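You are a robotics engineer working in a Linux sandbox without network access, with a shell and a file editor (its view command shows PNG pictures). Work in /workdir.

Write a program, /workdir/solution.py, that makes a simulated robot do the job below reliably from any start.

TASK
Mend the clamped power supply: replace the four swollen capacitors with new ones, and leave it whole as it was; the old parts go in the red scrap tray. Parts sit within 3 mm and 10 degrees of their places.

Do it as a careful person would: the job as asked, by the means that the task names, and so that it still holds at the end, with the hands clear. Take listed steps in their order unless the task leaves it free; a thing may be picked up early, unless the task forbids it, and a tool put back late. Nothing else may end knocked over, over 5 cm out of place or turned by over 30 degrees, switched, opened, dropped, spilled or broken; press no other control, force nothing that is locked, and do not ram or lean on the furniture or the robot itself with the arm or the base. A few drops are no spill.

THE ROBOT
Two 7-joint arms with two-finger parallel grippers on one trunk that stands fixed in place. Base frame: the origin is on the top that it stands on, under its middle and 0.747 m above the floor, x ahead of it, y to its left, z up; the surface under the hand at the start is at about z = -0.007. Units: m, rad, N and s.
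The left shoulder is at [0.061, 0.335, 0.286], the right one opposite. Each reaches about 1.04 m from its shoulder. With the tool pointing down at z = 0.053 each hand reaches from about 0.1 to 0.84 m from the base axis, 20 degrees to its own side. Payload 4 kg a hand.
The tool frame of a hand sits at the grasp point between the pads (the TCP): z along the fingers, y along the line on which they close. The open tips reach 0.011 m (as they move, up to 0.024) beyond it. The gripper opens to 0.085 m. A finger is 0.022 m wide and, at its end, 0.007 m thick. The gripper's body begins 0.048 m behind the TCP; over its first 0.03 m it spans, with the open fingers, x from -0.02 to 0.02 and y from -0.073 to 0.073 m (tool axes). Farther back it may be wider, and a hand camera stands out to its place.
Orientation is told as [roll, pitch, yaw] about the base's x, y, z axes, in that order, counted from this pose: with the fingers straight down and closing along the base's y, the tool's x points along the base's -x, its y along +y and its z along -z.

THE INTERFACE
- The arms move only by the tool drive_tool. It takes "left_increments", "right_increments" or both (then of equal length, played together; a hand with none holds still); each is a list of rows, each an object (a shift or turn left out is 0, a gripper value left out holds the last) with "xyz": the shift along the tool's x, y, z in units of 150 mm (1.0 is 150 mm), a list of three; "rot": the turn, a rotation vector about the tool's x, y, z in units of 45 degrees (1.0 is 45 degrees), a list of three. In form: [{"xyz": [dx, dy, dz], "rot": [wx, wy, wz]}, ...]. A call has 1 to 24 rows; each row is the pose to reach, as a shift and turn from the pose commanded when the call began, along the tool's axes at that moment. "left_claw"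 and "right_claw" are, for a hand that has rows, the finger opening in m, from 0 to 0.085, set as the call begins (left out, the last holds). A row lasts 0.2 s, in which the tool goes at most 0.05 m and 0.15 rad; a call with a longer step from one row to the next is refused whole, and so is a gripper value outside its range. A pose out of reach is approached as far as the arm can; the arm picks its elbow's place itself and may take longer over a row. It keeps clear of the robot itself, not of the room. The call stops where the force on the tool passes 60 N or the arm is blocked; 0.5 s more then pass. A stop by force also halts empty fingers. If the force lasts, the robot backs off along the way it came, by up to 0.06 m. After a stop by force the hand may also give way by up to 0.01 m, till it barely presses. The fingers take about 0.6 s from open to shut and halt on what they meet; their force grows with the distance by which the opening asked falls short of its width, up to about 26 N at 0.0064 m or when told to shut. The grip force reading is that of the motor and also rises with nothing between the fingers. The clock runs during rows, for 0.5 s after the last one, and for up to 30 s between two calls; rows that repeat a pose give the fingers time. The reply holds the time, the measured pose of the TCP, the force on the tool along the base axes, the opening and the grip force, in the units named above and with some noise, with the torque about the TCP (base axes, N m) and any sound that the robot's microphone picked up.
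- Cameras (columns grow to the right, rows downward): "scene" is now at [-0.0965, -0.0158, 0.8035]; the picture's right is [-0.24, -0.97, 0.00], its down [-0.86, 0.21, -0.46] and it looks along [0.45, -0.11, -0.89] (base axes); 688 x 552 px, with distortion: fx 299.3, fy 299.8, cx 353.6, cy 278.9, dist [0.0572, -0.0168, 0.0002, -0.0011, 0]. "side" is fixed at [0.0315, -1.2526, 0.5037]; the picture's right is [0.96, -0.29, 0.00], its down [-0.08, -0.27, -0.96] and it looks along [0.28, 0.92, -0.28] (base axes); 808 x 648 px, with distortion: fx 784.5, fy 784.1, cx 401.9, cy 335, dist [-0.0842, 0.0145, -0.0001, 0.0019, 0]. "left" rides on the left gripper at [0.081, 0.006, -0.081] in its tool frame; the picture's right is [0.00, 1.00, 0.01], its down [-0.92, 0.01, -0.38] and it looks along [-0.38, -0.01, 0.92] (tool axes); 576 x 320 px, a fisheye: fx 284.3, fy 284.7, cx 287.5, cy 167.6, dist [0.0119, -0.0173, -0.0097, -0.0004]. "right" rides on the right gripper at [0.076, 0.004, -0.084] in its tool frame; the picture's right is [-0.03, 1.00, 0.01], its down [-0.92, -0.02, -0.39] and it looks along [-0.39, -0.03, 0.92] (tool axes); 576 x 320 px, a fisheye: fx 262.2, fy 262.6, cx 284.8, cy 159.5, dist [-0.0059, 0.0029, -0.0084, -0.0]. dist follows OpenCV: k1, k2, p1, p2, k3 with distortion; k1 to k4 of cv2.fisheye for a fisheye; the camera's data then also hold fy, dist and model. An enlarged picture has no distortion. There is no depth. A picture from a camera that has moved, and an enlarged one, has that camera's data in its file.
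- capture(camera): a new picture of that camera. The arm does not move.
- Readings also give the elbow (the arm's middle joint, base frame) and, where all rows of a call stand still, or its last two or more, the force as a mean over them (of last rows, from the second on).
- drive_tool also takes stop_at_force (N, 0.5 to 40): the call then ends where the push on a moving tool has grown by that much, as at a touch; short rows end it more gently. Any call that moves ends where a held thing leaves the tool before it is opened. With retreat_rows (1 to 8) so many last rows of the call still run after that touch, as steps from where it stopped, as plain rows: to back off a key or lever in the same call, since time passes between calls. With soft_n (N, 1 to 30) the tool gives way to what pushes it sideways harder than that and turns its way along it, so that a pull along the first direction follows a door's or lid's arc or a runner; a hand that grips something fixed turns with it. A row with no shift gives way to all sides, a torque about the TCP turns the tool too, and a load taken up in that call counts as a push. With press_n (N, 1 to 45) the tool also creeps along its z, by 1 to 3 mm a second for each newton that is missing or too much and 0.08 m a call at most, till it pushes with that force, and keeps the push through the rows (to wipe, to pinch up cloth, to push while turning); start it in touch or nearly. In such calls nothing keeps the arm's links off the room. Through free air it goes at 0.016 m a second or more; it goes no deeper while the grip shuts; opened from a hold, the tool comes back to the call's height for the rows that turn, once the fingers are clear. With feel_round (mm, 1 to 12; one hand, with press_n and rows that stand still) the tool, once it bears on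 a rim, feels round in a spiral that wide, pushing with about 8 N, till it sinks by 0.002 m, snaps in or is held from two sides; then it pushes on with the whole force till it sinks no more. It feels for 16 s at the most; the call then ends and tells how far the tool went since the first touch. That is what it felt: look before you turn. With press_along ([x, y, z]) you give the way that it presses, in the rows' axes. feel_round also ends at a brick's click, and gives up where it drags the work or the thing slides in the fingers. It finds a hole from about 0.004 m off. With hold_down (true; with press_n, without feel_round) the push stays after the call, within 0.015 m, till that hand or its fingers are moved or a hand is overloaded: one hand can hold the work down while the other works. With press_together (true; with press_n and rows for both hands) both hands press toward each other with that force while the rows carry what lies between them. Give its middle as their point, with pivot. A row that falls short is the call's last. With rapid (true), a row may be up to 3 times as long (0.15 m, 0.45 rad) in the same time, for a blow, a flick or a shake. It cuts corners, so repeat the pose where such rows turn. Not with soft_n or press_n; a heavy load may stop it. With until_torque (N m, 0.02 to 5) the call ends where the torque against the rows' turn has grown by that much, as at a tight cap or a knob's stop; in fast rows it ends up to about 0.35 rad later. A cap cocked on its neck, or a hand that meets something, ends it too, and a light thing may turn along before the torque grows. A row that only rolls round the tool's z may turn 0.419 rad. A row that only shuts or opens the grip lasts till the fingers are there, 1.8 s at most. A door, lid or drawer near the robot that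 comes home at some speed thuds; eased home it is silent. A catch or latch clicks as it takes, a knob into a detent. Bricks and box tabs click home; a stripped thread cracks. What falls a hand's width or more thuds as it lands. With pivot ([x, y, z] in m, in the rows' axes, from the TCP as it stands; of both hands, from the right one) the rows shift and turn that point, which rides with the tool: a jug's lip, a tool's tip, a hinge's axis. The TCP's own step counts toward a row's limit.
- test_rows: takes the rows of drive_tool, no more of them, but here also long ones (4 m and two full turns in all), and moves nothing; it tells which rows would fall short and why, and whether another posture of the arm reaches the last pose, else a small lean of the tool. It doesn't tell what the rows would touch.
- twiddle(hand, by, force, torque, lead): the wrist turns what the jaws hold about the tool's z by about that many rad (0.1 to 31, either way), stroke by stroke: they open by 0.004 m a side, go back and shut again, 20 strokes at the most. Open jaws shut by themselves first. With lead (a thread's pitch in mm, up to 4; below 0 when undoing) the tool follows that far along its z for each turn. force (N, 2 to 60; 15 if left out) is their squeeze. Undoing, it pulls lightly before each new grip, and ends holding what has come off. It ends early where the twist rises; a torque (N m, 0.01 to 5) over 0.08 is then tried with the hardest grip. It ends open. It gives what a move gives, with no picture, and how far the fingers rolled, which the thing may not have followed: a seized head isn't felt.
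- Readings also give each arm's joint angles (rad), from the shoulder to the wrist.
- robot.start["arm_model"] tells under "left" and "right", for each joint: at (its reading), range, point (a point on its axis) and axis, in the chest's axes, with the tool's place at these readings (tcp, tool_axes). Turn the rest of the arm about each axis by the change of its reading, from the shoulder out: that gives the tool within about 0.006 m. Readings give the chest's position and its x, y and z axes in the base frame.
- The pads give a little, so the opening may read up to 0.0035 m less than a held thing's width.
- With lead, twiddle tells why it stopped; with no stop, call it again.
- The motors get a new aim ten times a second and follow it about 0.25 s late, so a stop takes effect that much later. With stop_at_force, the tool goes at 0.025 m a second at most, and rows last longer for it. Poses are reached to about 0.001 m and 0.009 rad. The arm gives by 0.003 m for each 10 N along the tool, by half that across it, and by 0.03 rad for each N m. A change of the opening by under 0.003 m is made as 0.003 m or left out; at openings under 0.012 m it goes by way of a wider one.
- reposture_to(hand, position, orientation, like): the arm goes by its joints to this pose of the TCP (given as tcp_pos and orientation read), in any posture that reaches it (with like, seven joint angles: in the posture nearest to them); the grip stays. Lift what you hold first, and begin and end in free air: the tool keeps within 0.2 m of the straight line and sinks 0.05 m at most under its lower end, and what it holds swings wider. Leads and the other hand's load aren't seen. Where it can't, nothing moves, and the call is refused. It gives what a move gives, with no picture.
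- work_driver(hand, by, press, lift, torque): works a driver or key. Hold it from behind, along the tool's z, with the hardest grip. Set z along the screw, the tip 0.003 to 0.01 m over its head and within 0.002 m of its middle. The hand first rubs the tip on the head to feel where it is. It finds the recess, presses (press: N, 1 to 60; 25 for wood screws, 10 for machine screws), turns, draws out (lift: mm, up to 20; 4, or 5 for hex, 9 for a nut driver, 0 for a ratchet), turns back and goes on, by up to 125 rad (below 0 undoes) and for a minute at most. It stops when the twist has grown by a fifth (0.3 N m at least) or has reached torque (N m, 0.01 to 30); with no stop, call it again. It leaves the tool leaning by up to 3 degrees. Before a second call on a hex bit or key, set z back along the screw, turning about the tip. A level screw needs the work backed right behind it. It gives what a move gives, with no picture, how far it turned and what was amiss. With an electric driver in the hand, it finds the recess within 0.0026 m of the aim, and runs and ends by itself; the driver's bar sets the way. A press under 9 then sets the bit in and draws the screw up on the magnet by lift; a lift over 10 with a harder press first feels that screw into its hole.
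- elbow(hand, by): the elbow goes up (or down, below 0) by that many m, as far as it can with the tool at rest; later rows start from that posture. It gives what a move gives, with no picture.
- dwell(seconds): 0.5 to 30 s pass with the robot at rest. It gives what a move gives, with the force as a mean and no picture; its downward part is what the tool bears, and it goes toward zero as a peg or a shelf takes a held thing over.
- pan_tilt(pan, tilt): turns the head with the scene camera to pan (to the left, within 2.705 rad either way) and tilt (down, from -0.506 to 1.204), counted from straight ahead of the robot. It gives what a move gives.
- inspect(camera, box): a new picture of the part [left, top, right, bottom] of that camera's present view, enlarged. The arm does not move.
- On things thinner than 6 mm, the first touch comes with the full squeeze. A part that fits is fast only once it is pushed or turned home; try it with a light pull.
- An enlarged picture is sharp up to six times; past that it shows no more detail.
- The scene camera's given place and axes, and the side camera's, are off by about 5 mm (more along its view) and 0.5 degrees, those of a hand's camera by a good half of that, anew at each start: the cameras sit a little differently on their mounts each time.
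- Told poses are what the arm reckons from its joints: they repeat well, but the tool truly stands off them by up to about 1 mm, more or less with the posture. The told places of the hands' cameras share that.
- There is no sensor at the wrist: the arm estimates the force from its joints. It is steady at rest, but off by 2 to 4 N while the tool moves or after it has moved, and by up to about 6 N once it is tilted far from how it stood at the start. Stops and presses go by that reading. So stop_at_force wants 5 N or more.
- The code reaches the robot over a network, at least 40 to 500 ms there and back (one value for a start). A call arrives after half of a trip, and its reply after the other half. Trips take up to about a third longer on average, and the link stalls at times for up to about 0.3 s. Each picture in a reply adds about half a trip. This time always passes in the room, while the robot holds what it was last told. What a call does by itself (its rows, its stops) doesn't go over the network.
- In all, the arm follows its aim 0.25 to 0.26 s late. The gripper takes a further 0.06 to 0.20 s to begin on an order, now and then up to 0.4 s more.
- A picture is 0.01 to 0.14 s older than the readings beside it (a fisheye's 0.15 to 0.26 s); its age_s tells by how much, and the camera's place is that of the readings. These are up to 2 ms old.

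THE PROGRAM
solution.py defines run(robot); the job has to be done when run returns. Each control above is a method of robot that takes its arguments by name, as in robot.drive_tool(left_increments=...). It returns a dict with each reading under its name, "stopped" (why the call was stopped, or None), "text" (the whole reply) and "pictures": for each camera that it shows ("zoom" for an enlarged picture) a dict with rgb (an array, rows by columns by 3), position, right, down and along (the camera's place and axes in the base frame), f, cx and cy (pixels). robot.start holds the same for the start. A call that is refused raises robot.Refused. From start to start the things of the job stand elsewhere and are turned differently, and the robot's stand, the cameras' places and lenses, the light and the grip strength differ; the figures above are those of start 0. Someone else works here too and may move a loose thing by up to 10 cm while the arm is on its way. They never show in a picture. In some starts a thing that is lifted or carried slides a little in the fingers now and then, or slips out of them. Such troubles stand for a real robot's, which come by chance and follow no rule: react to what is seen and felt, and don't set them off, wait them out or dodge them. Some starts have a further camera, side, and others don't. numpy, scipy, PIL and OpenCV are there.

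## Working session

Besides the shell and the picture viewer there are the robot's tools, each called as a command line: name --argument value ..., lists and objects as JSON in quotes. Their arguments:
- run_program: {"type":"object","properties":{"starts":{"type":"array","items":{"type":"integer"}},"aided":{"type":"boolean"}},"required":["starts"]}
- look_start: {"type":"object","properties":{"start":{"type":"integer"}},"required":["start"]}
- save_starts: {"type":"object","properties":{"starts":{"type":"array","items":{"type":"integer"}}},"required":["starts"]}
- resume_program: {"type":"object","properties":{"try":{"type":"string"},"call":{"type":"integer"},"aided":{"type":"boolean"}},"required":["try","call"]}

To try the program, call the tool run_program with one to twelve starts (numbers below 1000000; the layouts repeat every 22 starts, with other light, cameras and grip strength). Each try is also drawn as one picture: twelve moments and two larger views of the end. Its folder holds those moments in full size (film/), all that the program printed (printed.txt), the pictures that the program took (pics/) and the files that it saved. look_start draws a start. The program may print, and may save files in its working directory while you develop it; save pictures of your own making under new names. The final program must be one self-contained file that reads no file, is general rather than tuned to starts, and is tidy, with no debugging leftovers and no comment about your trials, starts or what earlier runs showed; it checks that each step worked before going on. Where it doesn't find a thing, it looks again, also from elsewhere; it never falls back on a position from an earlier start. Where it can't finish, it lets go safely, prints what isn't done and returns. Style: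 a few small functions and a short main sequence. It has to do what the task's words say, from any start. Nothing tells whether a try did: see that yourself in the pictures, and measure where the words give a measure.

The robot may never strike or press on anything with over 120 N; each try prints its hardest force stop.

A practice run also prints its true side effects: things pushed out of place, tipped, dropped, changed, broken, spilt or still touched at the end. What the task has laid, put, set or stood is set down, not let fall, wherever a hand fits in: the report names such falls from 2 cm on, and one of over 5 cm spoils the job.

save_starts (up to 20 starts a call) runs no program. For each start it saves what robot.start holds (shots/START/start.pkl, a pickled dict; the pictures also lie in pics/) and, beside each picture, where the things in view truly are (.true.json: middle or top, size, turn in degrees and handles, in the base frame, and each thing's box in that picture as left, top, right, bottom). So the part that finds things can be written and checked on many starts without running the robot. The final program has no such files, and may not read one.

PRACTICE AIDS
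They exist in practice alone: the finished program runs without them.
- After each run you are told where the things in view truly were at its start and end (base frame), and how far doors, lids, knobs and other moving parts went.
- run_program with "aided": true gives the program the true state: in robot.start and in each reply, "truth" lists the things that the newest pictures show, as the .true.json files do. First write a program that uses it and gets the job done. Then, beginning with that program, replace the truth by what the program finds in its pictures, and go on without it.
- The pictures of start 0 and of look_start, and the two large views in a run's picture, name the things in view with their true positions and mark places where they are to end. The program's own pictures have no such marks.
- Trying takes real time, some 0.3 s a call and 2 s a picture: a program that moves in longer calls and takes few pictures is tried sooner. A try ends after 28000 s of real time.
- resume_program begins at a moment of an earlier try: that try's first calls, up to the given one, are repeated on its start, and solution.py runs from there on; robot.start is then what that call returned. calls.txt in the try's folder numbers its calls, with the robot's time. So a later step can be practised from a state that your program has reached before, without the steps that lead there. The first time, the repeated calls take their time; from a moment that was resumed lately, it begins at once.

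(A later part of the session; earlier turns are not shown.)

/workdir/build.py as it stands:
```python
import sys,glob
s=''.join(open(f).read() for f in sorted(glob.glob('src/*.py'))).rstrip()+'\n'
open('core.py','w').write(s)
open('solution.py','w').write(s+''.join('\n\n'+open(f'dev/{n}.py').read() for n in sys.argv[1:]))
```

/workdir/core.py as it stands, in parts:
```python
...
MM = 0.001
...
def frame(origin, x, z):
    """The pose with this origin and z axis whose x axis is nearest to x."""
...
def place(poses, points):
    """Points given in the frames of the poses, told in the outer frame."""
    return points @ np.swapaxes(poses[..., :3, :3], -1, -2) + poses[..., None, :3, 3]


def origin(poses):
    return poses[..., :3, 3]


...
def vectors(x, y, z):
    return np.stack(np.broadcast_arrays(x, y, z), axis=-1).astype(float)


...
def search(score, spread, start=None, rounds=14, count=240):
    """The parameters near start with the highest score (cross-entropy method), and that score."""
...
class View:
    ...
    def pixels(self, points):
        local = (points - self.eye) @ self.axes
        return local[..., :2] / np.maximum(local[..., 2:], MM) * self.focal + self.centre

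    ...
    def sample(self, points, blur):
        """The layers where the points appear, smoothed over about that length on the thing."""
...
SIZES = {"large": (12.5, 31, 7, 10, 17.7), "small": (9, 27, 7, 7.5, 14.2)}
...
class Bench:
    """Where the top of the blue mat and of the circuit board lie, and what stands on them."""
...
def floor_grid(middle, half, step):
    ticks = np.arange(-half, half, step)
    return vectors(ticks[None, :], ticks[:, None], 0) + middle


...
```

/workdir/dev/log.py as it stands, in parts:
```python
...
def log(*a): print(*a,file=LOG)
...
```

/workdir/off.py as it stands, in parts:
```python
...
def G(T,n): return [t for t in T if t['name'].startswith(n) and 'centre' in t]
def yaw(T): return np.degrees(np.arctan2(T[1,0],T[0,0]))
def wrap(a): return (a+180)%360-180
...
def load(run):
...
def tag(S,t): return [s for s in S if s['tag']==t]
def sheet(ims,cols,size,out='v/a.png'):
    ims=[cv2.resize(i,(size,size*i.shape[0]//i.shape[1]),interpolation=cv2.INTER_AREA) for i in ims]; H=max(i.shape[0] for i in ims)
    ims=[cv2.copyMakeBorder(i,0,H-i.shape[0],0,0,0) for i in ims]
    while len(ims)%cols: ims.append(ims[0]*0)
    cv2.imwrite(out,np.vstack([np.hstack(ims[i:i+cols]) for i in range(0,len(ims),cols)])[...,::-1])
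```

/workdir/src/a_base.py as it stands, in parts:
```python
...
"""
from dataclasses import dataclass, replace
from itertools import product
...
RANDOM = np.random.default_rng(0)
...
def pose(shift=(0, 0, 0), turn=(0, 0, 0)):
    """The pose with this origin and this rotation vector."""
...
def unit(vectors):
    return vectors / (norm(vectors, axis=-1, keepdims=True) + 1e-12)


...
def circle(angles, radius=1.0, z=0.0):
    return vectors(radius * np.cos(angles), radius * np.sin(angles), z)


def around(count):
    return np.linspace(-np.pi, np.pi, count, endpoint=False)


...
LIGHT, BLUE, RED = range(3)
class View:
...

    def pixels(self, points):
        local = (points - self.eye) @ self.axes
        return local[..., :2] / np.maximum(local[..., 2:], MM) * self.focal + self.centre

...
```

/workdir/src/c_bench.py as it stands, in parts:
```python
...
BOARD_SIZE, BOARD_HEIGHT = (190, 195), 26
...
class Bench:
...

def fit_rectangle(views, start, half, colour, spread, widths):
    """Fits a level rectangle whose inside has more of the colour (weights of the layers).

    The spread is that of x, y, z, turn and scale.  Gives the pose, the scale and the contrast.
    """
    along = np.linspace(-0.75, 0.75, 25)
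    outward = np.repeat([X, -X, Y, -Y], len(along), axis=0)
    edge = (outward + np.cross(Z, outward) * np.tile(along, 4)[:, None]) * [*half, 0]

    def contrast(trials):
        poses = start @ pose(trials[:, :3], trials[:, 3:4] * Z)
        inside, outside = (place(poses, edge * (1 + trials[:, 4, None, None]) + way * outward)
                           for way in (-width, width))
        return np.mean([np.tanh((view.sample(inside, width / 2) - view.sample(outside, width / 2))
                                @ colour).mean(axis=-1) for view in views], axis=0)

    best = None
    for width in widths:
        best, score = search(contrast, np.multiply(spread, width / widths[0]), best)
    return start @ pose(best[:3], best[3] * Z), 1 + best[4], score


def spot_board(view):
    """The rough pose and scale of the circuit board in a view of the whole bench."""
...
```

run_program --starts '[24,25,27,32,35,37,38,40,41,43]' --aided true

```text
start 24: the program ran to its end; ended at 113 s after 69 calls; force stops 0; side effects: none; picture: runs/011_start24/film.png
truly, at the start (base frame, m): new capacitor middle [0.165, -0.225, 0.024], turned 24.0 degrees; new capacitor middle [0.259, 0.042, 0.024], turned 13.0 degrees; new capacitor middle [0.278, 0.114, 0.02], turned -117.0 degrees; new capacitor middle [0.147, 0.044, 0.016], turned -143.0 degrees; swollen capacitor middle [0.435, -0.01, 0.052], turned -180.0 degrees; swollen capacitor middle [0.436, -0.067, 0.052], turned -180.0 degrees; swollen capacitor middle [0.329, 0.03, 0.049], turned -180.0 degrees; swollen capacitor middle [0.329, -0.022, 0.049], turned -180.0 degrees; red scrap tray top [0.738, -0.05, 0.016], turned -113.0 degrees; capacitor leaflet middle [0.481, -0.308, 0.134], turned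 -180.0 degrees; blue job board middle [0.53, -0.145, 0.011], turned -180.0 degrees; clamped power supply middle [0.391, -0.022, 0.035], turned -180.0 degrees; red scrap tray middle [0.738, -0.05, 0.03], turned -113.0 degrees
truly, at the end (base frame, m): new capacitor middle [0.165, -0.225, 0.024], turned 24.0 degrees; new capacitor middle [0.259, 0.042, 0.024], turned 13.0 degrees; new capacitor middle [0.278, 0.114, 0.02], turned -117.0 degrees; new capacitor middle [0.147, 0.044, 0.016], turned -143.0 degrees; swollen capacitor middle [0.435, -0.01, 0.052], turned -180.0 degrees; swollen capacitor middle [0.436, -0.067, 0.052], turned -180.0 degrees; swollen capacitor middle [0.329, 0.03, 0.049], turned -180.0 degrees; swollen capacitor middle [0.329, -0.022, 0.049], turned -180.0 degrees; clamped power supply middle [0.391, -0.022, 0.035], turned -180.0 degrees; blue job board middle [0.53, -0.145, 0.011], turned -180.0 degrees; capacitor leaflet middle [0.481, -0.308, 0.134], turned -180.0 degrees

start 25: the program ran to its end; ended at 84 s after 66 calls; force stops 0; side effects: none; picture: runs/011_start25/film.png
truly, at the start (base frame, m): new capacitor middle [0.327, -0.177, 0.021], turned 101.0 degrees; new capacitor middle [0.158, -0.099, 0.009], turned -169.0 degrees; new capacitor middle [0.389, -0.153, 0.017], turned 129.0 degrees; new capacitor middle [0.178, -0.033, 0.017], turned 93.0 degrees; swollen capacitor middle [0.443, 0.035, 0.047], turned -163.0 degrees; swollen capacitor middle [0.459, -0.018, 0.047], turned -163.0 degrees; swollen capacitor middle [0.334, 0.042, 0.045], turned -163.0 degrees; swollen capacitor middle [0.348, -0.006, 0.045], turned -163.0 degrees; red scrap tray top [0.736, 0.007, 0.012], turned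 151.0 degrees; capacitor leaflet middle [0.506, -0.268, 0.134], turned -176.0 degrees; blue job board middle [0.542, -0.109, 0.009], turned -176.0 degrees; clamped power supply middle [0.405, 0.012, 0.031], turned -163.0 degrees
truly, at the end (base frame, m): new capacitor middle [0.327, -0.177, 0.021], turned 101.0 degrees; new capacitor middle [0.158, -0.099, 0.009], turned -169.0 degrees; new capacitor middle [0.389, -0.153, 0.017], turned 129.0 degrees; new capacitor middle [0.178, -0.033, 0.017], turned 93.0 degrees; swollen capacitor middle [0.443, 0.035, 0.047], turned -163.0 degrees; swollen capacitor middle [0.459, -0.018, 0.047], turned -163.0 degrees; swollen capacitor middle [0.334, 0.042, 0.045], turned -163.0 degrees; swollen capacitor middle [0.348, -0.006, 0.045], turned -163.0 degrees; red scrap tray top [0.736, 0.007, 0.012], turned 151.0 degrees; clamped power supply middle [0.405, 0.012, 0.031], turned -163.0 degrees; blue job board middle [0.542, -0.109, 0.009], turned -176.0 degrees; capacitor leaflet middle [0.506, -0.268, 0.134], turned -176.0 degrees

start 27: the program ran to its end; ended at 106 s after 67 calls; force stops 0; side effects: none; picture: runs/011_start27/film.png
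truly, at the start (base frame, m): new capacitor middle [0.197, 0.116, 0.016], turned -120.0 degrees; new capacitor middle [0.467, -0.142, 0.016], turned -136.0 degrees; new capacitor middle [0.176, 0.01, 0.013], turned 28.0 degrees; new capacitor middle [0.331, 0.132, 0.013], turned -101.0 degrees; swollen capacitor middle [0.452, 0.01, 0.044], turned -177.0 degrees; swollen capacitor middle [0.455, -0.048, 0.044], turned -177.0 degrees; swollen capacitor middle [0.343, 0.044, 0.042], turned -177.0 degrees; swollen capacitor middle [0.346, -0.008, 0.042], turned -177.0 degrees; red scrap tray top [0.774, 0.009, 0.008], turned -157.0 degrees; capacitor leaflet middle [0.505, -0.283, 0.13], turned -177.0 degrees; clamped power supply middle [0.408, -0.005, 0.027], turned -177.0 degrees; blue job board middle [0.546, -0.118, 0.004], turned -177.0 degrees; red scrap tray middle [0.774, 0.009, 0.022], turned -157.0 degrees
truly, at the end (base frame, m): new capacitor middle [0.197, 0.116, 0.016], turned -120.0 degrees; new capacitor middle [0.467, -0.142, 0.016], turned -136.0 degrees; new capacitor middle [0.176, 0.01, 0.013], turned 28.0 degrees; new capacitor middle [0.331, 0.132, 0.013], turned -101.0 degrees; swollen capacitor middle [0.452, 0.01, 0.044], turned -177.0 degrees; swollen capacitor middle [0.455, -0.048, 0.044], turned -177.0 degrees; swollen capacitor middle [0.343, 0.044, 0.042], turned -177.0 degrees; swollen capacitor middle [0.346, -0.008, 0.042], turned -177.0 degrees; red scrap tray top [0.774, 0.009, 0.008], turned -157.0 degrees; clamped power supply middle [0.408, -0.005, 0.027], turned -177.0 degrees; blue job board middle [0.546, -0.118, 0.004], turned -177.0 degrees

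start 32: the program ran to its end; ended at 114 s after 72 calls; force stops 0; side effects: none; picture: runs/011_start32/film.png
truly, at the start (base frame, m): new capacitor middle [0.237, -0.313, 0.022], turned 167.0 degrees; new capacitor middle [0.511, -0.158, 0.022], turned 109.0 degrees; new capacitor middle [0.222, -0.205, 0.019], turned 171.0 degrees; new capacitor middle [0.256, -0.271, 0.019], turned -17.0 degrees; swollen capacitor middle [0.343, -0.063, 0.049], turned -86.0 degrees; swollen capacitor middle [0.399, -0.06, 0.049], turned -86.0 degrees; swollen capacitor middle [0.312, -0.169, 0.047], turned -86.0 degrees; swollen capacitor middle [0.361, -0.165, 0.047], turned -86.0 degrees; red scrap tray top [0.334, 0.237, 0.014], turned -84.0 degrees; capacitor leaflet middle [0.628, -0.001, 0.136], turned -86.0 degrees; blue job board middle [0.468, 0.037, 0.01], turned -86.0 degrees; clamped power supply middle [0.357, -0.106, 0.033], turned -86.0 degrees; red scrap tray middle [0.334, 0.237, 0.028], turned -84.0 degrees
truly, at the end (base frame, m): new capacitor middle [0.237, -0.313, 0.022], turned 167.0 degrees; new capacitor middle [0.511, -0.158, 0.022], turned 109.0 degrees; new capacitor middle [0.222, -0.205, 0.019], turned 171.0 degrees; new capacitor middle [0.256, -0.271, 0.019], turned -17.0 degrees; swollen capacitor middle [0.343, -0.063, 0.049], turned -86.0 degrees; swollen capacitor middle [0.399, -0.06, 0.049], turned -86.0 degrees; swollen capacitor middle [0.312, -0.169, 0.047], turned -86.0 degrees; swollen capacitor middle [0.361, -0.165, 0.047], turned -86.0 degrees; red scrap tray top [0.334, 0.237, 0.014], turned -84.0 degrees; clamped power supply middle [0.357, -0.106, 0.033], turned -86.0 degrees; blue job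 board middle [0.468, 0.037, 0.01], turned -86.0 degrees; capacitor leaflet middle [0.628, -0.001, 0.136], turned -86.0 degrees; red scrap tray middle [0.334, 0.237, 0.028], turned -84.0 degrees

start 35: the program ran to its end; ended at 133 s after 72 calls; force stops 0; side effects: none; picture: runs/011_start35/film.png
truly, at the start (base frame, m): new capacitor middle [0.225, -0.383, 0.009], turned -101.0 degrees; new capacitor middle [0.385, -0.37, 0.009], turned 179.0 degrees; new capacitor middle [0.181, -0.151, 0.017], turned 71.0 degrees; new capacitor middle [0.308, -0.291, 0.033], turned 65.0 degrees; swollen capacitor middle [0.307, -0.091, 0.048], turned -86.0 degrees; swollen capacitor middle [0.362, -0.087, 0.048], turned -86.0 degrees; swollen capacitor middle [0.276, -0.196, 0.045], turned -86.0 degrees; swollen capacitor middle [0.326, -0.192, 0.045], turned -86.0 degrees; red scrap tray top [0.312, 0.229, 0.013], turned 99.0 degrees; capacitor leaflet middle [0.592, -0.04, 0.134], turned -90.0 degrees; blue job board middle [0.435, 0.009, 0.009], turned -90.0 degrees; clamped power supply middle [0.321, -0.133, 0.032], turned -86.0 degrees
truly, at the end (base frame, m): new capacitor middle [0.225, -0.383, 0.009], turned -101.0 degrees; new capacitor middle [0.385, -0.37, 0.009], turned 179.0 degrees; new capacitor middle [0.181, -0.151, 0.017], turned 71.0 degrees; new capacitor middle [0.308, -0.291, 0.033], turned 65.0 degrees; swollen capacitor middle [0.307, -0.091, 0.048], turned -86.0 degrees; swollen capacitor middle [0.362, -0.087, 0.048], turned -86.0 degrees; swollen capacitor middle [0.276, -0.196, 0.045], turned -86.0 degrees; swollen capacitor middle [0.326, -0.192, 0.045], turned -86.0 degrees; red scrap tray top [0.312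, 0.229, 0.013], turned 99.0 degrees; clamped power supply middle [0.321, -0.133, 0.032], turned -86.0 degrees; blue job board middle [0.435, 0.009, 0.009], turned -90.0 degrees

start 37: the program ran to its end; ended at 108 s after 70 calls; force stops 0; side effects: none; picture: runs/011_start37/film.png
truly, at the start (base frame, m): new capacitor middle [0.201, -0.244, 0.018], turned 106.0 degrees; new capacitor middle [0.213, -0.315, 0.018], turned -117.0 degrees; new capacitor middle [0.312, -0.332, 0.021], turned -96.0 degrees; new capacitor middle [0.487, -0.137, 0.014], turned -23.0 degrees; swollen capacitor middle [0.336, -0.082, 0.045], turned -90.0 degrees; swollen capacitor middle [0.392, -0.082, 0.045], turned -90.0 degrees; swollen capacitor middle [0.298, -0.186, 0.042], turned -90.0 degrees; swollen capacitor middle [0.348, -0.185, 0.042], turned -90.0 degrees; red scrap tray top [0.356, 0.238, 0.01], turned 89.0 degrees; blue job board middle [0.462, 0.018, 0.006], turned -90.0 degrees; clamped power supply middle [0.348, -0.125, 0.029], turned -90.0 degrees; capacitor leaflet middle [0.62, -0.029, 0.13], turned -90.0 degrees; red scrap tray middle [0.356, 0.238, 0.024], turned 89.0 degrees
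truly, at the end (base frame, m): new capacitor middle [0.201, -0.244, 0.018], turned 106.0 degrees; new capacitor middle [0.213, -0.315, 0.018], turned -117.0 degrees; new capacitor middle [0.312, -0.332, 0.021], turned -96.0 degrees; new capacitor middle [0.487, -0.137, 0.014], turned -23.0 degrees; swollen capacitor middle [0.336, -0.082, 0.045], turned -90.0 degrees; swollen capacitor middle [0.392, -0.082, 0.045], turned -90.0 degrees; swollen capacitor middle [0.298, -0.186, 0.042], turned -90.0 degrees; swollen capacitor middle [0.348, -0.185, 0.042], turned -90.0 degrees; red scrap tray top [0.356, 0.238, 0.01], turned 89.0 degrees; clamped power supply middle [0.348, -0.125, 0.029], turned -90.0 degrees; blue job board middle [0.462, 0.018, 0.006], turned -90.0 degrees; capacitor leaflet middle [0.62, -0.029, 0.13], turned -90.0 degrees; red scrap tray middle [0.356, 0.238, 0.024], turned 89.0 degrees

start 38: the program ran to its end; ended at 99 s after 70 calls; force stops 0; side effects: none; picture: runs/011_start38/film.png
truly, at the start (base frame, m): new capacitor middle [0.502, -0.089, 0.016], turned -68.0 degrees; new capacitor middle [0.307, -0.379, 0.011], turned -71.0 degrees; new capacitor middle [0.149, -0.226, 0.009], turned 27.0 degrees; new capacitor middle [0.205, -0.164, 0.013], turned -177.0 degrees; swollen capacitor middle [0.34, -0.076, 0.044], turned -90.0 degrees; swollen capacitor middle [0.398, -0.076, 0.044], turned -90.0 degrees; swollen capacitor middle [0.301, -0.183, 0.042], turned -90.0 degrees; swollen capacitor middle [0.352, -0.183, 0.042], turned -90.0 degrees; red scrap tray top [0.359, 0.242, 0.007], turned 94.0 degrees; clamped power supply middle [0.352, -0.121, 0.027], turned -90.0 degrees; blue job board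 middle [0.476, 0.02, 0.004], turned -90.0 degrees; capacitor leaflet middle [0.64, -0.029, 0.134], turned -90.0 degrees; red scrap tray middle [0.359, 0.242, 0.02], turned 94.0 degrees
truly, at the end (base frame, m): new capacitor middle [0.502, -0.089, 0.016], turned -68.0 degrees; new capacitor middle [0.307, -0.379, 0.011], turned -71.0 degrees; new capacitor middle [0.149, -0.226, 0.009], turned 27.0 degrees; new capacitor middle [0.205, -0.164, 0.013], turned -177.0 degrees; swollen capacitor middle [0.34, -0.076, 0.044], turned -90.0 degrees; swollen capacitor middle [0.398, -0.076, 0.044], turned -90.0 degrees; swollen capacitor middle [0.301, -0.183, 0.042], turned -90.0 degrees; swollen capacitor middle [0.352, -0.183, 0.042], turned -90.0 degrees; red scrap tray top [0.359, 0.242, 0.007], turned 94.0 degrees; clamped power supply middle [0.352, -0.121, 0.027], turned -90.0 degrees; blue job board middle [0.476, 0.02, 0.004], turned -90.0 degrees; red scrap tray middle [0.359, 0.242, 0.02], turned 94.0 degrees

start 40: the program ran to its end; ended at 93 s after 68 calls; force stops 0; side effects: none; picture: runs/011_start40/film.png
truly, at the start (base frame, m): new capacitor middle [0.205, -0.186, 0.022], turned -106.0 degrees; new capacitor middle [0.125, 0.005, 0.011], turned 57.0 degrees; new capacitor middle [0.183, 0.134, 0.007], turned -46.0 degrees; new capacitor middle [0.245, -0.081, 0.019], turned -6.0 degrees; swollen capacitor middle [0.409, -0.02, 0.049], turned -170.0 degrees; swollen capacitor middle [0.419, -0.074, 0.049], turned -170.0 degrees; swollen capacitor middle [0.302, -0.001, 0.046], turned -170.0 degrees; swollen capacitor middle [0.311, -0.05, 0.046], turned -170.0 degrees; red scrap tray top [0.729, -0.033,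 0.014], turned -130.0 degrees; capacitor leaflet middle [0.46, -0.302, 0.138], turned 180.0 degrees; clamped power supply middle [0.369, -0.039, 0.033], turned -170.0 degrees; blue job board middle [0.508, -0.146, 0.01], turned 180.0 degrees; red scrap tray middle [0.729, -0.033, 0.029], turned -130.0 degrees
truly, at the end (base frame, m): new capacitor middle [0.205, -0.186, 0.022], turned -106.0 degrees; new capacitor middle [0.125, 0.005, 0.011], turned 57.0 degrees; new capacitor middle [0.183, 0.134, 0.007], turned -46.0 degrees; new capacitor middle [0.245, -0.081, 0.019], turned -6.0 degrees; swollen capacitor middle [0.409, -0.02, 0.049], turned -170.0 degrees; swollen capacitor middle [0.419, -0.074, 0.049], turned -170.0 degrees; swollen capacitor middle [0.302, -0.001, 0.046], turned -170.0 degrees; swollen capacitor middle [0.311, -0.05, 0.046], turned -170.0 degrees; red scrap tray top [0.729, -0.033, 0.014], turned -130.0 degrees; clamped power supply middle [0.369, -0.039, 0.033], turned -170.0 degrees; blue job board middle [0.508, -0.146, 0.01], turned 180.0 degrees; capacitor leaflet middle [0.46, -0.302, 0.138], turned 180.0 degrees

start 41: the program ran to its end; ended at 85 s after 67 calls; force stops 0; side effects: none; picture: runs/011_start41/film.png
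truly, at the start (base frame, m): new capacitor middle [0.299, -0.402, 0.011], turned -88.0 degrees; new capacitor middle [0.475, -0.205, 0.017], turned 94.0 degrees; new capacitor middle [0.503, -0.302, 0.013], turned -176.0 degrees; new capacitor middle [0.356, -0.51, 0.002], turned -78.0 degrees; swollen capacitor middle [0.342, -0.111, 0.044], turned -101.0 degrees; swollen capacitor middle [0.397, -0.121, 0.044], turned -101.0 degrees; swollen capacitor middle [0.286, -0.205, 0.041], turned -101.0 degrees; swollen capacitor middle [0.335, -0.214, 0.041], turned -101.0 degrees; red scrap tray top [0.373, 0.178, 0.009], turned 85.0 degrees; capacitor leaflet middle [0.614, -0.083, 0.129], turned -93.0 degrees; blue job board middle [0.46, -0.028, 0.005], turned -93.0 degrees; clamped power supply middle [0.346, -0.156, 0.028], turned -101.0 degrees; red scrap tray middle [0.373, 0.178, 0.022], turned 85.0 degrees
truly, at the end (base frame, m): new capacitor middle [0.299, -0.402, 0.011], turned -88.0 degrees; new capacitor middle [0.475, -0.205, 0.017], turned 94.0 degrees; new capacitor middle [0.503, -0.302, 0.013], turned -176.0 degrees; new capacitor middle [0.356, -0.51, 0.002], turned -78.0 degrees; swollen capacitor middle [0.342, -0.111, 0.044], turned -101.0 degrees; swollen capacitor middle [0.397, -0.121, 0.044], turned -101.0 degrees; swollen capacitor middle [0.286, -0.205, 0.041], turned -101.0 degrees; swollen capacitor middle [0.335, -0.214, 0.041], turned -101.0 degrees; red scrap tray top [0.373, 0.178, 0.009], turned 85.0 degrees; clamped power supply middle [0.346, -0.156, 0.028], turned -101.0 degrees; blue job board middle [0.46, -0.028, 0.005], turned -93.0 degrees; capacitor leaflet middle [0.614, -0.083, 0.129], turned -93.0 degrees

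start 43: the program ran to its end; ended at 104 s after 66 calls; force stops 0; side effects: none; picture: runs/011_start43/film.png
truly, at the start (base frame, m): new capacitor middle [0.264, -0.167, 0.017], turned 10.0 degrees; new capacitor middle [0.269, 0.097, 0.017], turned -74.0 degrees; new capacitor middle [0.072, -0.14, 0.002], turned 153.0 degrees; new capacitor middle [0.12, -0.074, 0.002], turned -22.0 degrees; swollen capacitor middle [0.425, -0.026, 0.044], turned 179.0 degrees; swollen capacitor middle [0.423, -0.082, 0.044], turned 179.0 degrees; swollen capacitor middle [0.322, 0.016, 0.042], turned 179.0 degrees; swollen capacitor middle [0.32, -0.035, 0.042], turned 179.0 degrees; red scrap tray top [0.703, -0.052, 0.009], turned 57.0 degrees; capacitor leaflet middle [0.448, -0.325, 0.13], turned 178.0 degrees; blue job board middle [0.503, -0.17, 0.005], turned 178.0 degrees; clamped power supply middle [0.381, -0.036, 0.028], turned 179.0 degrees; red scrap tray middle [0.703, -0.052, 0.022], turned 57.0 degrees
truly, at the end (base frame, m): new capacitor middle [0.264, -0.167, 0.017], turned 10.0 degrees; new capacitor middle [0.269, 0.097, 0.017], turned -74.0 degrees; new capacitor middle [0.072, -0.14, 0.002], turned 153.0 degrees; new capacitor middle [0.12, -0.074, 0.002], turned -22.0 degrees; swollen capacitor middle [0.425, -0.026, 0.044], turned 179.0 degrees; swollen capacitor middle [0.423, -0.082, 0.044], turned 179.0 degrees; swollen capacitor middle [0.322, 0.016, 0.042], turned 179.0 degrees; swollen capacitor middle [0.32, -0.035, 0.042], turned 179.0 degrees; red scrap tray top [0.703, -0.052, 0.009], turned 57.0 degrees; clamped power supply middle [0.381, -0.036, 0.028], turned 179.0 degrees; blue job board middle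 [0.503, -0.17, 0.005], turned 178.0 degrees; capacitor leaflet middle [0.448, -0.325, 0.13], turned 178.0 degrees
```

```bash
cd /workdir; grep -l "REFUSED\|SETBACK\|Traceback" runs/011*/log.txt; grep -h "REFUSED\|SETBACK" runs/011*/log.txt
python -c "
from off import *
ims=[]
for r in('011_start25','011_start38'):
    S=load(r); ims+=[v.rgb for s in tag(S,'fingers') for v in s['views']]
sheet(ims,4,320)"
```

```text
(no output)
```

View /workdir/v/a.png

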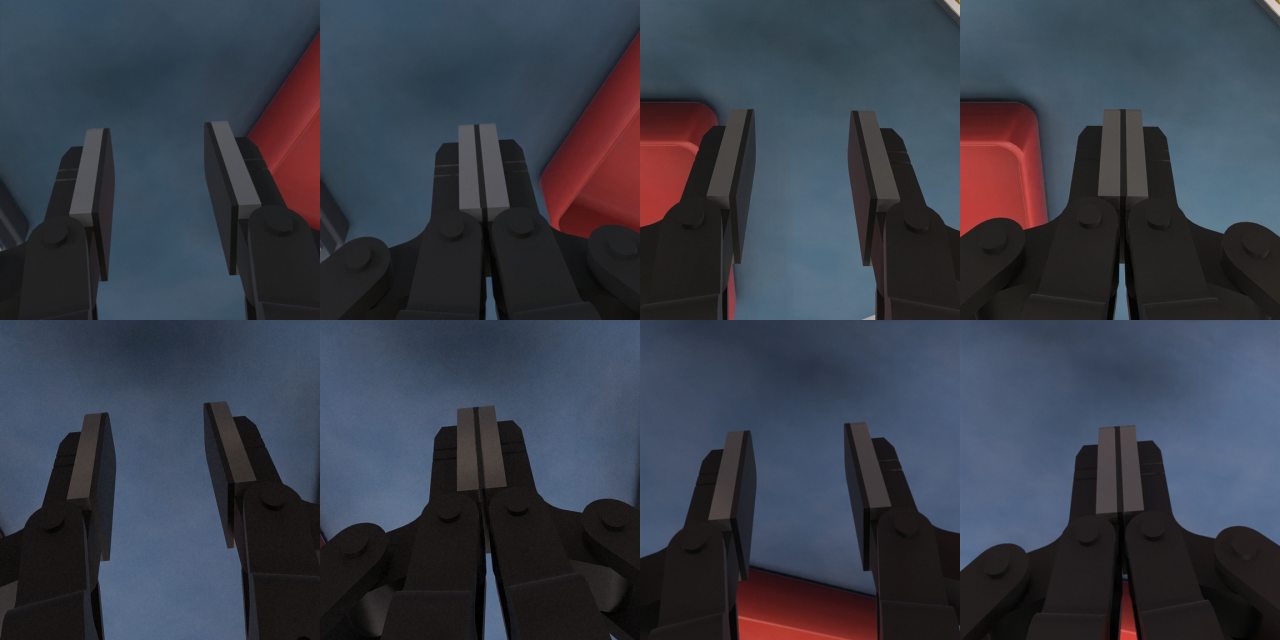

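```bash
cd /workdir && python - <<'E'
s=open('src/c_bench.py').read()
s=s.replace('''def fit_rectangle(views, start, half, colour, spread, widths):
    """Fits a level rectangle whose inside has more of the colour (weights of the layers).

    The spread is that of x, y, z, turn and scale.  Gives the pose, the scale and the contrast.
''','''def edge_contrast(view, inside, outside, blur, colour=None):
    """How much more of the colour (weights of the layers) lies inside; without one, any step."""
    step = view.sample(inside, blur) - view.sample(outside, blur)
    return np.tanh(3 * norm(step, axis=-1) if colour is None else step @ np.float32(colour))


def fit_rectangle(views, start, half, colour, spread, widths):
    """Fits a rectangle, from coarse edge widths to fine.

    The spread is that of x, y, z, turn and scale.  Gives the pose, the scale and the contrast.
''')
s=s.replace('''        return np.mean([np.tanh((view.sample(inside, width / 2) - view.sample(outside, width / 2))
                                @ colour).mean(axis=-1) for view in views], axis=0)
''','''        return np.mean([edge_contrast(view, inside, outside, width * 0.7, colour) for view in views],
                       axis=(0, 2))
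''').replace("np.multiply(spread, width / widths[0])","np.multiply(spread, (width / widths[0]) ** 0.7)")
open('src/c_bench.py','w').write(s)
E
python build.py; cat > t1.py <<'E'
from off import *; from core import *
E=[];ims=[];res={}
for r in sorted(glob.glob('runs/011*')):
    S=load(r[5:]); T=S[0]['truth']; s0=G(T,'blue')[0]['size'][0]/.75; P=np.array(G(T,'clamp')[0]['centre']); P[2]=G(T,'clamp')[0]['foot_top_z'][0]+.026*s0
    b,s=spot_board(tag(S,'head')[0]['views'][0])
    for f,bd in zip(tag(S,'fingers')[1::2],tag(S,'board')):
        face=f['pose']@frame(np.array([11,0,24-18.75])*MM,Z,X)
        p,_,sc=fit_rectangle(f['views'],face,(.01875,.0075),None,(.002,.002,.002,.003,0),(1.5*MM,.6*MM,.25*MM))
        e=f['pose'][:3,:3].T@origin(face-p); E.append(e); res[r[5:],f['hand']]=e
        v=f['views'][0]; im=v.rgb.copy(); cv2.polylines(im,[(v.pixels(place(p,np.array([[1,1,0],[1,-1,0],[-1,-1,0],[-1,1,0]])*[.01875,.0075,0]))*16).astype(int)],True,(0,255,0),1,cv2.LINE_AA,4); ims.append(im[170:410,168:408])
        for v in bd['views']: v.eye=v.eye+bd['pose'][:3,:3]@e
        q,k,c=fit_rectangle(bd['views'],b,np.multiply(BOARD_SIZE,s*MM/2),-2*Y,(.01,.01,.01,.02,.03),(8*MM,2.5*MM,.8*MM))
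        print(r[-2:],f['hand'][0],e*1e3,round(sc,2),'| psu',q[:3,:3].T@(origin(q)-P)*1e3,round(wrap(yaw(q)-G(T,'clamp')[0]['yaw']),1),round(k*s/s0,3),round(c,2))
print(np.mean(E,0)*1e3,np.std(E,0)*1e3); sheet(ims,7,170); pickle.dump(res,open('data/mount011.pkl','wb'))
E
python t1.py
```

```text
24 r [ 8.5  2.  -6.8] 0.6 | psu [ 0.9 -6.8  6.1] -0.2 1.011 0.52
24 l [11.  -1.2 -9.2] 0.53 | psu [-0.7  7.2  6.7] 0.2 1.01 0.52
25 r [ 7.4 -0.5 -5.8] 0.5 | psu [-1.1 -5.4  4.7] -0.2 1.009 0.63
25 l [ 7.1 -2.2 -1.7] 0.56 | psu [0.5 7.6 4.7] -0.2 1.011 0.63
27 r [10.2  1.9 -8.2] 0.57 | psu [ 1.3 -7.5  4.8] -0.2 1.011 0.67
27 l [ 6.4  5.4 -7.6] 0.53 | psu [3.6 6.6 4.4] -0.3 1.01 0.59
32 r [ 4.   1.4 -3.5] 0.62 | psu [-1.8  6.3  5.5] -0.3 1.012 0.52
32 l [ 9.3  1.5 -7.7] 0.57 | psu [7.6 0.9 6.4] -0.3 1.007 0.54
35 r [  9.4  -1.3 -10.8] 0.59 | psu [1.3 7.3 5.5] 0.1 1.012 0.59
35 l [ 4.8 -0.3 -6.9] 0.6 | psu [8.  3.1 6. ] 0.2 1.003 0.62
37 r [ 5.2 -0.8 -5.3] 0.62 | psu [0.3 6.  4.9] 0.2 1.012 0.65
37 l [ 6.8 -1.8 -2.1] 0.62 | psu [8.  0.8 5.3] 0.3 1.004 0.68
38 r [ 5.5 -1.2 -2.9] 0.62 | psu [-0.7  6.6  4.7] 0.6 1.011 0.58
38 l [10.4  1.6 -7.6] 0.59 | psu [ 8.  -2.2  6.4] 0.3 1.005 0.58
40 r [ 8.6 -0.6 -3.7] 0.49 | psu [-2.1 -6.6  4.6] 0.1 1.014 0.58
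40 l [  8.7   1.4 -12.8] 0.52 | psu [-1.4  8.7  5.9] 0.4 1.012 0.56
41 r [  7.1   1.5 -13. ] 0.55 | psu [1.9 8.3 5.9] 0.5 1.008 0.55
41 l [  6.7   1.8 -15.9] 0.58 | psu [3.5 6.7 7.7] -0.0 1.006 0.56
43 r [ 8.3 -1.4 -6.4] 0.67 | psu [-7.8 -0.1  6.6] -0.5 1.005 0.55
43 l [  5.8  -0.7 -10.8] 0.55 | psu [-1.8  6.7  9. ] -0.3 1.008 0.52
[ 7.6  0.3 -7.4] [1.9 1.8 3.7]
```

View /workdir/v/a.png

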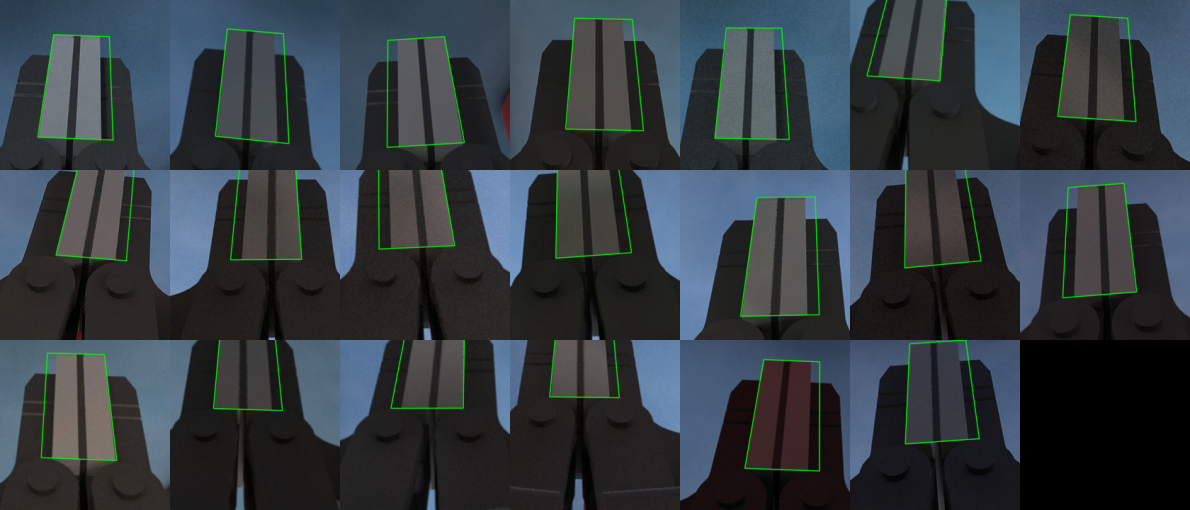

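```bash
cd /workdir && cat > t2.py <<'E'
from off import *; from core import *
A=[]
for r in sorted(glob.glob('runs/011*')):
    S=load(r[5:])
    for f in tag(S,'fingers')[1::2]:
        v=f['views'][0]; t=np.linspace(.1,.9,20)
        def sc(p):
            y0,y1,z0,z1=(p[:,i,None] for i in range(4)); y=y0+t*(y1-y0); z=z0+t*(z1-z0)
            P=np.concatenate([vectors(11,y0,z),vectors(11,y1,z),vectors(11,y,z0),vectors(11,y,z1)],1)*MM; n=np.repeat([-Y,Y,-Z,Z],20,0)
            i,o=place(f['pose'],P-w*n),place(f['pose'],P+w*n)
            return edge_contrast(v,i[:,:60],o[:,:60],w*.7,(2,0,0)).sum(1)+edge_contrast(v,i[:,60:],o[:,60:],w*.7,(0,-2,0)).sum(1)
        p=[-6,6,-13,23]
        for w in(1.5e-3,5e-4,2e-4): p,s=search(sc,np.full(4,w*1500),p)
        A.append(p); print(p,round(p[1]-p[0],2),round(p[3]-p[2],2),end=' ; ')
print(); print(np.mean(A,0).round(2).tolist())
E
python t2.py
```

```text
[ -8.5   2.6 -15.7  17.6] 11.07 33.24 ; [ -5.9   5.  -14.9  17.7] 10.96 32.52 ; [ -4.1   7.1 -15.2  18.4] 11.24 33.65 ; [ -4.7   6.6 -18.8  15. ] 11.33 33.82 ; [ -8.1   2.9 -14.9  17.9] 10.95 32.87 ; [ -9.5   2.2 -12.5  21.6] 11.71 34.02 ; [ -8.6   3.3 -14.4  20.8] 11.93 35.12 ; [ -7.3   3.9 -14.5  18.7] 11.19 33.16 ; [ -3.    8.2 -12.3  20.7] 11.16 32.98 ; [ -4.7   7.1 -11.5  23.4] 11.83 34.9 ; [ -6.    5.8 -13.4  21.4] 11.87 34.81 ; [ -4.6   6.9 -17.4  16.5] 11.48 33.87 ; [ -5.7   5.9 -16.2   6.6] 11.58 22.77 ; [ -5.6   5.4 -15.7  16.8] 11.02 32.54 ; [ -4.4   6.8 -18.4  14.8] 11.22 33.21 ; [ -8.4   2.8 -10.3  14.6] 11.16 24.91 ; [-5.6  6.1 -8.5 17.6] 11.64 26.14 ; [-8.6  3.  -5.8 17.2] 11.55 23.01 ; [ -4.9   6.5 -14.8  18.7] 11.43 33.5 ; [-6.1  5.7 -9.2  8.8] 11.79 18.0 ; 
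[-6.22, 5.18, -13.72, 17.23]
```

```bash
cd /workdir && sed -i 's/\[11,0,24-18.75\]/[11,0,1.8]/; s/(.01875,.0075)/(.0168,.00575)/; s/\[.01875,.0075,0\]/[.0168,.00575,0]/; s/im\[170:410,168:408\]/im[100:420,128:448]/' t1.py && python t1.py
```

```text
24 r [ 0.9  2.9 -0.3] 0.85 | psu [-0.   0.8 -0.4] -0.2 1.011 0.52
24 l [ 2.4  0.4 -2.4] 0.77 | psu [ 0.8 -1.4 -0.1] 0.2 1.01 0.52
25 r [ 0.  -1.5  0.2] 0.74 | psu [ 1.9  1.4 -1.3] -0.2 1.009 0.63
25 l [-0.6 -0.9  4.3] 0.8 | psu [-0.5 -0.1 -1.3] -0.2 1.011 0.63
27 r [ 1.8  2.6 -1.7] 0.82 | psu [ 1.1  1.  -1.7] -0.2 1.011 0.67
27 l [-1.1  3.5 -1.4] 0.77 | psu [ 1.3 -0.9 -1.8] -0.3 1.01 0.59
32 r [-3.   2.8  2.6] 0.85 | psu [-0.9 -0.7 -0.6] -0.3 1.012 0.52
32 l [ 0.8  1.8 -1.3] 0.82 | psu [-0.9  1.1 -0.1] -0.3 1.007 0.54
35 r [ 1.1 -2.6 -3.9] 0.82 | psu [-0.5 -0.8 -1.4] 0.1 1.012 0.59
35 l [-3.2 -1.1 -0.3] 0.82 | psu [ 0.4  0.3 -0.6] 0.2 1.003 0.62
37 r [-2.7 -0.   1. ] 0.87 | psu [ 1.1 -1.9 -1.5] 0.2 1.011 0.65
37 l [-1.2 -1.2  3.4] 0.86 | psu [ 0.1  0.2 -0.2] 0.3 1.004 0.68
38 r [-1.7 -0.1  2.9] 0.85 | psu [ 0.4 -0.6 -1.1] 0.6 1.011 0.58
38 l [ 2.   0.2 -1.2] 0.83 | psu [-0.3 -0.6  0. ] 0.3 1.005 0.58
40 r [ 0.8 -1.2  2.6] 0.73 | psu [-0.2  1.  -1.7] 0.1 1.014 0.58
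40 l [ 1.4  2.8 -6.2] 0.75 | psu [-1.3  1.2 -0.6] 0.4 1.012 0.56
41 r [-0.7 -0.3 -5.8] 0.79 | psu [ 1.6  0.3 -1.3] 0.5 1.008 0.55
41 l [-0.8  2.9 -8.2] 0.83 | psu [-1.5  0.9  0.1] -0.0 1.006 0.56
43 r [ 0.1 -0.8 -0.2] 0.92 | psu [0.4 0.8 0.3] -0.5 1.005 0.55
43 l [-2.1  0.1 -3.5] 0.78 | psu [-0.8 -1.2  1.8] -0.3 1.007 0.52
[-0.3  0.5 -1. ] [1.6 1.8 3.3]
```

View /workdir/v/a.png

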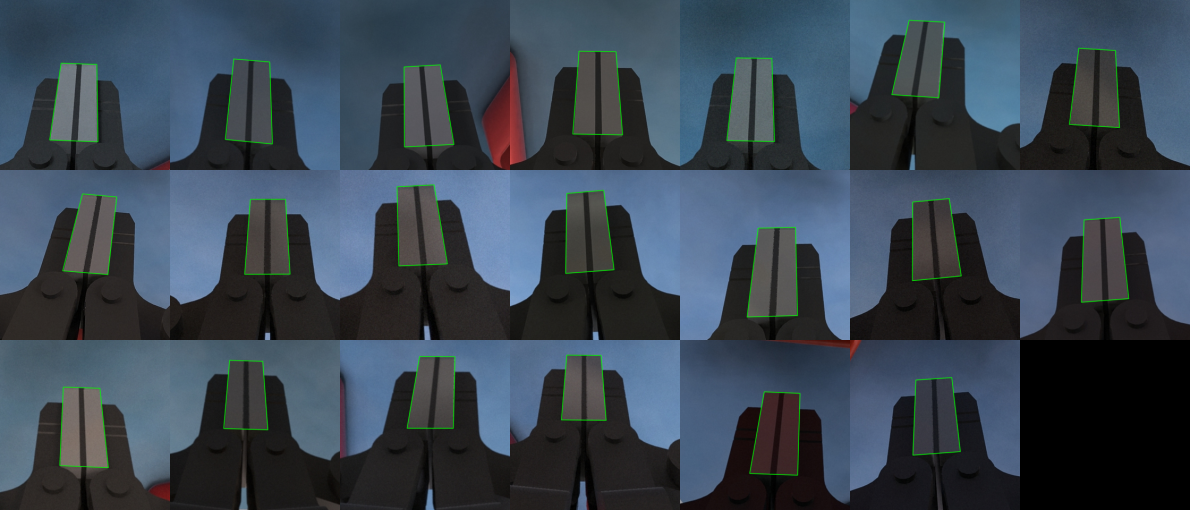

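```bash
cd /workdir && cat > src/d_parts.py <<'E'
# ---------------------------------------------------------------- measuring a capacitor

def silhouette(middles, size, eye, margin):
    """Points along the outline of cans (poses of their middles), grown by the margin."""
    sight = place(inv(middles), eye)[:, 0]
    facing = np.arctan2(sight[:, 1], sight[:, 0])[:, None]
    arc, side = np.linspace(-1.4, 1.4, 12), np.linspace(-0.85, 0.85, 12)
    limb = np.full(12, np.arccos(size.radius / max(norm(sight[0, :2]), 2 * size.radius)))
    angles = facing + np.concatenate([arc, arc + np.pi, limb, -limb])
    heights = np.sign(sight[:, 2:]) * np.concatenate([0 * arc - 1, 0 * arc + 1, side, side])
    bevel = np.repeat([0.35, 0.35, 0, 0], 12) * MM
    return place(middles, circle(angles, size.radius + margin - bevel,
                                 heights * (size.length / 2 + margin - bevel)))


def sleeve_mask(view, point):
    """A view whose layers all tell where the deep blue of a new capacitor's sleeve is."""
    near = view.sample(floor_grid(point, 0.02, MM), 0.5 * MM)[..., BLUE]
    blueness = cv2.GaussianBlur(view.layers[..., BLUE], (0, 0), 1)
    return view.showing(np.clip((blueness - np.percentile(near, 93) + 0.36) / 0.14, 0, 1))


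def fit_can(views, masks, point, sizes):
    """The pose of the middle of the can near the point, its size, and how well it fits (0 to 1)."""
    def middles(trials):
        return start @ pose(trials[:, :3], vectors(trials[:, 3], trials[:, 4], 0))

    def contrast(trials):
        total = 0
        for view, mask in zip(views, masks):
            outlines = [silhouette(middles(trials), size, view.eye, way) for way in (-width, width)]
            total += (1 - sharp) * edge_contrast(mask, *outlines, width * 0.7, 1.5 * X)
            total += sharp and sharp * edge_contrast(view, *outlines, width * 0.7)
        return total.mean(axis=1) / len(views)

    fits = []
    for size in sizes:
        starts = [frame(point, (1, 2, 3), way) for way in (X, Y, Z, X + Y, X - Y)]
        for width, sharp, shift, turn, kept in ((3 * MM, 0, 5 * MM, 0.4, 2), (MM, 0.3, MM, 0.1, 1),
                                                (0.4 * MM, 0.6, 0.4 * MM, 0.03, 1)):
            found = []
            for start in starts:
                best, score = search(contrast, [shift] * 3 + [turn] * 2, rounds=10, count=160)
                found.append((middles(best[None])[0], size, score))
            found.sort(key=lambda fit: -fit[2])
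            starts = [fit[0] for fit in found[:kept]]
        fits.append(found[0])
    return max(fits, key=lambda fit: fit[2])


def top_evidence(views, masks, middle, size):
    """Above zero where the bare metal top lies toward the z of the pose, below where the pins do."""
    disc = circle(around(16), np.tile([0.3, 0.6], 8) * size.radius)
    evidence = 0
    for mask, end in product(masks, (1, -1)):
        facing = end * axis(middle) @ unit(mask.eye - origin(middle)) - 0.15
        sleeve = mask.sample(place(middle, disc + end * size.length / 2 * Z), 0.2 * MM).mean()
        evidence += end * max(facing, 0) * (1 - 2 * sleeve)
    return evidence


E
python - <<'E'
s=open('/workdir/src/a_base.py').read()
s=s.replace('''    def pixels(self, points):''','''    def showing(self, layer):
        """The same view with all its layers replaced by this one."""
        view = copy(self)
        view.layers, view.blurred = cv2.merge([np.float32(layer)] * 3), {}
        return view

    def pixels(self, points):''').replace("from dataclasses","from copy import copy\nfrom dataclasses")
open('/workdir/src/a_base.py','w').write(s)
E
cat >> off.py <<'E'
def draw(v,pose_,size,crop=.03):
    from core import place,circle,around,Z,X,origin
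    im=v.rgb.copy(); L=lambda P,c,cl=False:cv2.polylines(im,[(v.pixels(place(pose_,P))*16).astype(np.int32)],cl,c,1,cv2.LINE_AA,4)
    L(circle(around(40),size.radius,0),(0,255,0),True); L(circle(around(40),size.radius,size.length),(255,0,0),True)
    L(np.array([[0,0,size.length],[size.radius*1.3,0,size.length]]),(255,255,0))
    m=place(pose_,size.length/2*Z)[0]; u=v.pixels(m); h=int(crop*v.focal/np.linalg.norm(m-v.eye))
    return cv2.getRectSubPix(im,(2*h,2*h),tuple(map(float,u)))
E
python build.py; cat > t2.py <<'E'
from off import *; from core import *
import time
M=pickle.load(open('data/mount011.pkl','rb')); ims=[];D=[]
for r in sorted(glob.glob('runs/011*')):
    S=load(r[5:]); T=S[0]['truth']; s0=G(T,'blue')[0]['size'][0]/.75; B=Bench(0,0,s0)
    for c in tag(S,'cap'):
        vs=c['views']; t=time.time()
        for v in vs: v.eye=v.eye+c['pose'][:3,:3]@M[r[5:],c['hand']]
        p=c['truth']['centre']+RANDOM.normal(0,.003,3); ms=[sleeve_mask(v,p) for v in vs]
        m,size,sc=fit_can(vs,ms,p,[B.size(n) for n in SIZES]); ev=top_evidence(vs,ms,m,size)
        if ev<0: m=m@pose(turn=np.pi*X)
        e=(origin(m)-axis(m)*size.pin_length/2-c['truth']['centre'])*1e3; D.append([*(e@c['pose'][:3,:3]),e@axis(m)])
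        print(len(D),r[-2:],size.name[0],'' if (size.name=='large')==(c['truth']['size'][0]>.021) else 'WRONG',e,round(sc,2),round(abs(ev),2),round(np.degrees(np.arccos(m[2,2]))),c['truth']['tilt'],end=' | ' if len(D)%2 else '\n')
        ims.append(draw(vs[1],m@pose(-size.length/2*Z),size,.028))
print(np.mean(D,0),np.std(D,0),time.time()-t); sheet(ims,8,170)
E
python t2.py
```

```text
1 24 l  [-0.9  1.7  0.6] 0.7 0.23 90 90 | 2 24 l  [-0.8 -0.   1.2] 0.68 0.33 94 90
3 24 s  [ 0.  -0.7  1.5] 0.63 0.17 89 90 | 4 24 s  [-4.5  1.8 -4. ] 0.63 0.06 64 120
5 25 l  [-0.   0.1  1.3] 0.65 0.1 91 90 | 6 25 l  [-0.8  6.7  1.4] 0.6 0.02 93 90
7 25 s  [0.8 0.1 1.8] 0.74 0.4 93 90 | 8 25 s  [ 0.6 -0.2  1.9] 0.8 0.16 87 89
9 27 l  [-1.7 -2.4  0.3] 0.59 0.1 93 90 | 10 27 l  [-3.3  0.7  0.6] 0.62 0.3 90 90
11 27 s  [-2.  -1.7  1.5] 0.67 0.09 91 90 | 12 27 s  [-2.1 -0.5  0.6] 0.66 0.22 86 90
13 32 l  [1.3 1.  1.1] 0.57 0.13 93 90 | 14 32 l  [-1.4  0.6  1.6] 0.66 0.32 89 90
15 32 s  [0.5 1.5 0.2] 0.68 0.25 85 90 | 16 32 s  [0.2 0.9 0.6] 0.62 0.28 95 90
17 35 s WRONG [5.1 3.5 6.8] 0.46 0.73 97 90 | 18 35 l  [-5.   0.1  1.5] 0.63 0.18 83 90
19 35 s  [-0.6  0.4  0.9] 0.73 0.21 86 90 | 20 35 s  [-0.7  0.   0.3] 0.69 0.19 2 0
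21 37 l  [6.7 1.1 0.9] 0.67 0.02 90 89 | 22 37 s WRONG [1.  0.4 7.5] 0.61 0.19 100 90
23 37 s  [0.6 1.3 1.4] 0.7 0.29 120 120 | 24 37 s  [-0.4  0.9  1.8] 0.73 0.25 88 90
25 38 l  [-1.8 -0.2  1.5] 0.71 0.17 94 90 | 26 38 l  [-0.2  1.2  2.1] 0.6 0.9 179 180
27 38 s  [-0.5 -0.4  1.5] 0.63 1.12 178 180 | 28 38 s  [-0.4  1.2  0.4] 0.7 0.3 87 90
29 40 l  [ 1.7 -0.4  2.3] 0.66 0.23 91 90 | 30 40 l  [5.  4.3 0.1] 0.64 0.05 87 90
31 40 s  [-0.1  0.1  1.8] 0.7 0.14 94 90 | 32 40 s  [ 1.3 -0.6  1.6] 0.72 0.22 89 90
33 41 l  [ 0.5 -0.7  2.6] 0.6 1.76 175 180 | 34 41 l  [-1.  -1.2  1.4] 0.61 0.04 95 90
35 41 s  [0.  0.9 0.5] 0.65 0.16 98 90 | 36 41 s  [-0.2  0.7  0.3] 0.57 0.23 91 90
37 43 l  [ 0.7 -0.7  3.5] 0.69 0.1 89 90 | 38 43 l  [-0.3  0.1  2.6] 0.72 0.21 89 90
39 43 s  [1.1 0.4 2.6] 0.64 0.13 89 90 | 40 43 s  [3.3 5.2 2.6] 0.57 0.32 87 90
[-0.8  0.5 -1.6 -1.6] [1.9 1.7 1.9 2.3] 1.653876543045044
```

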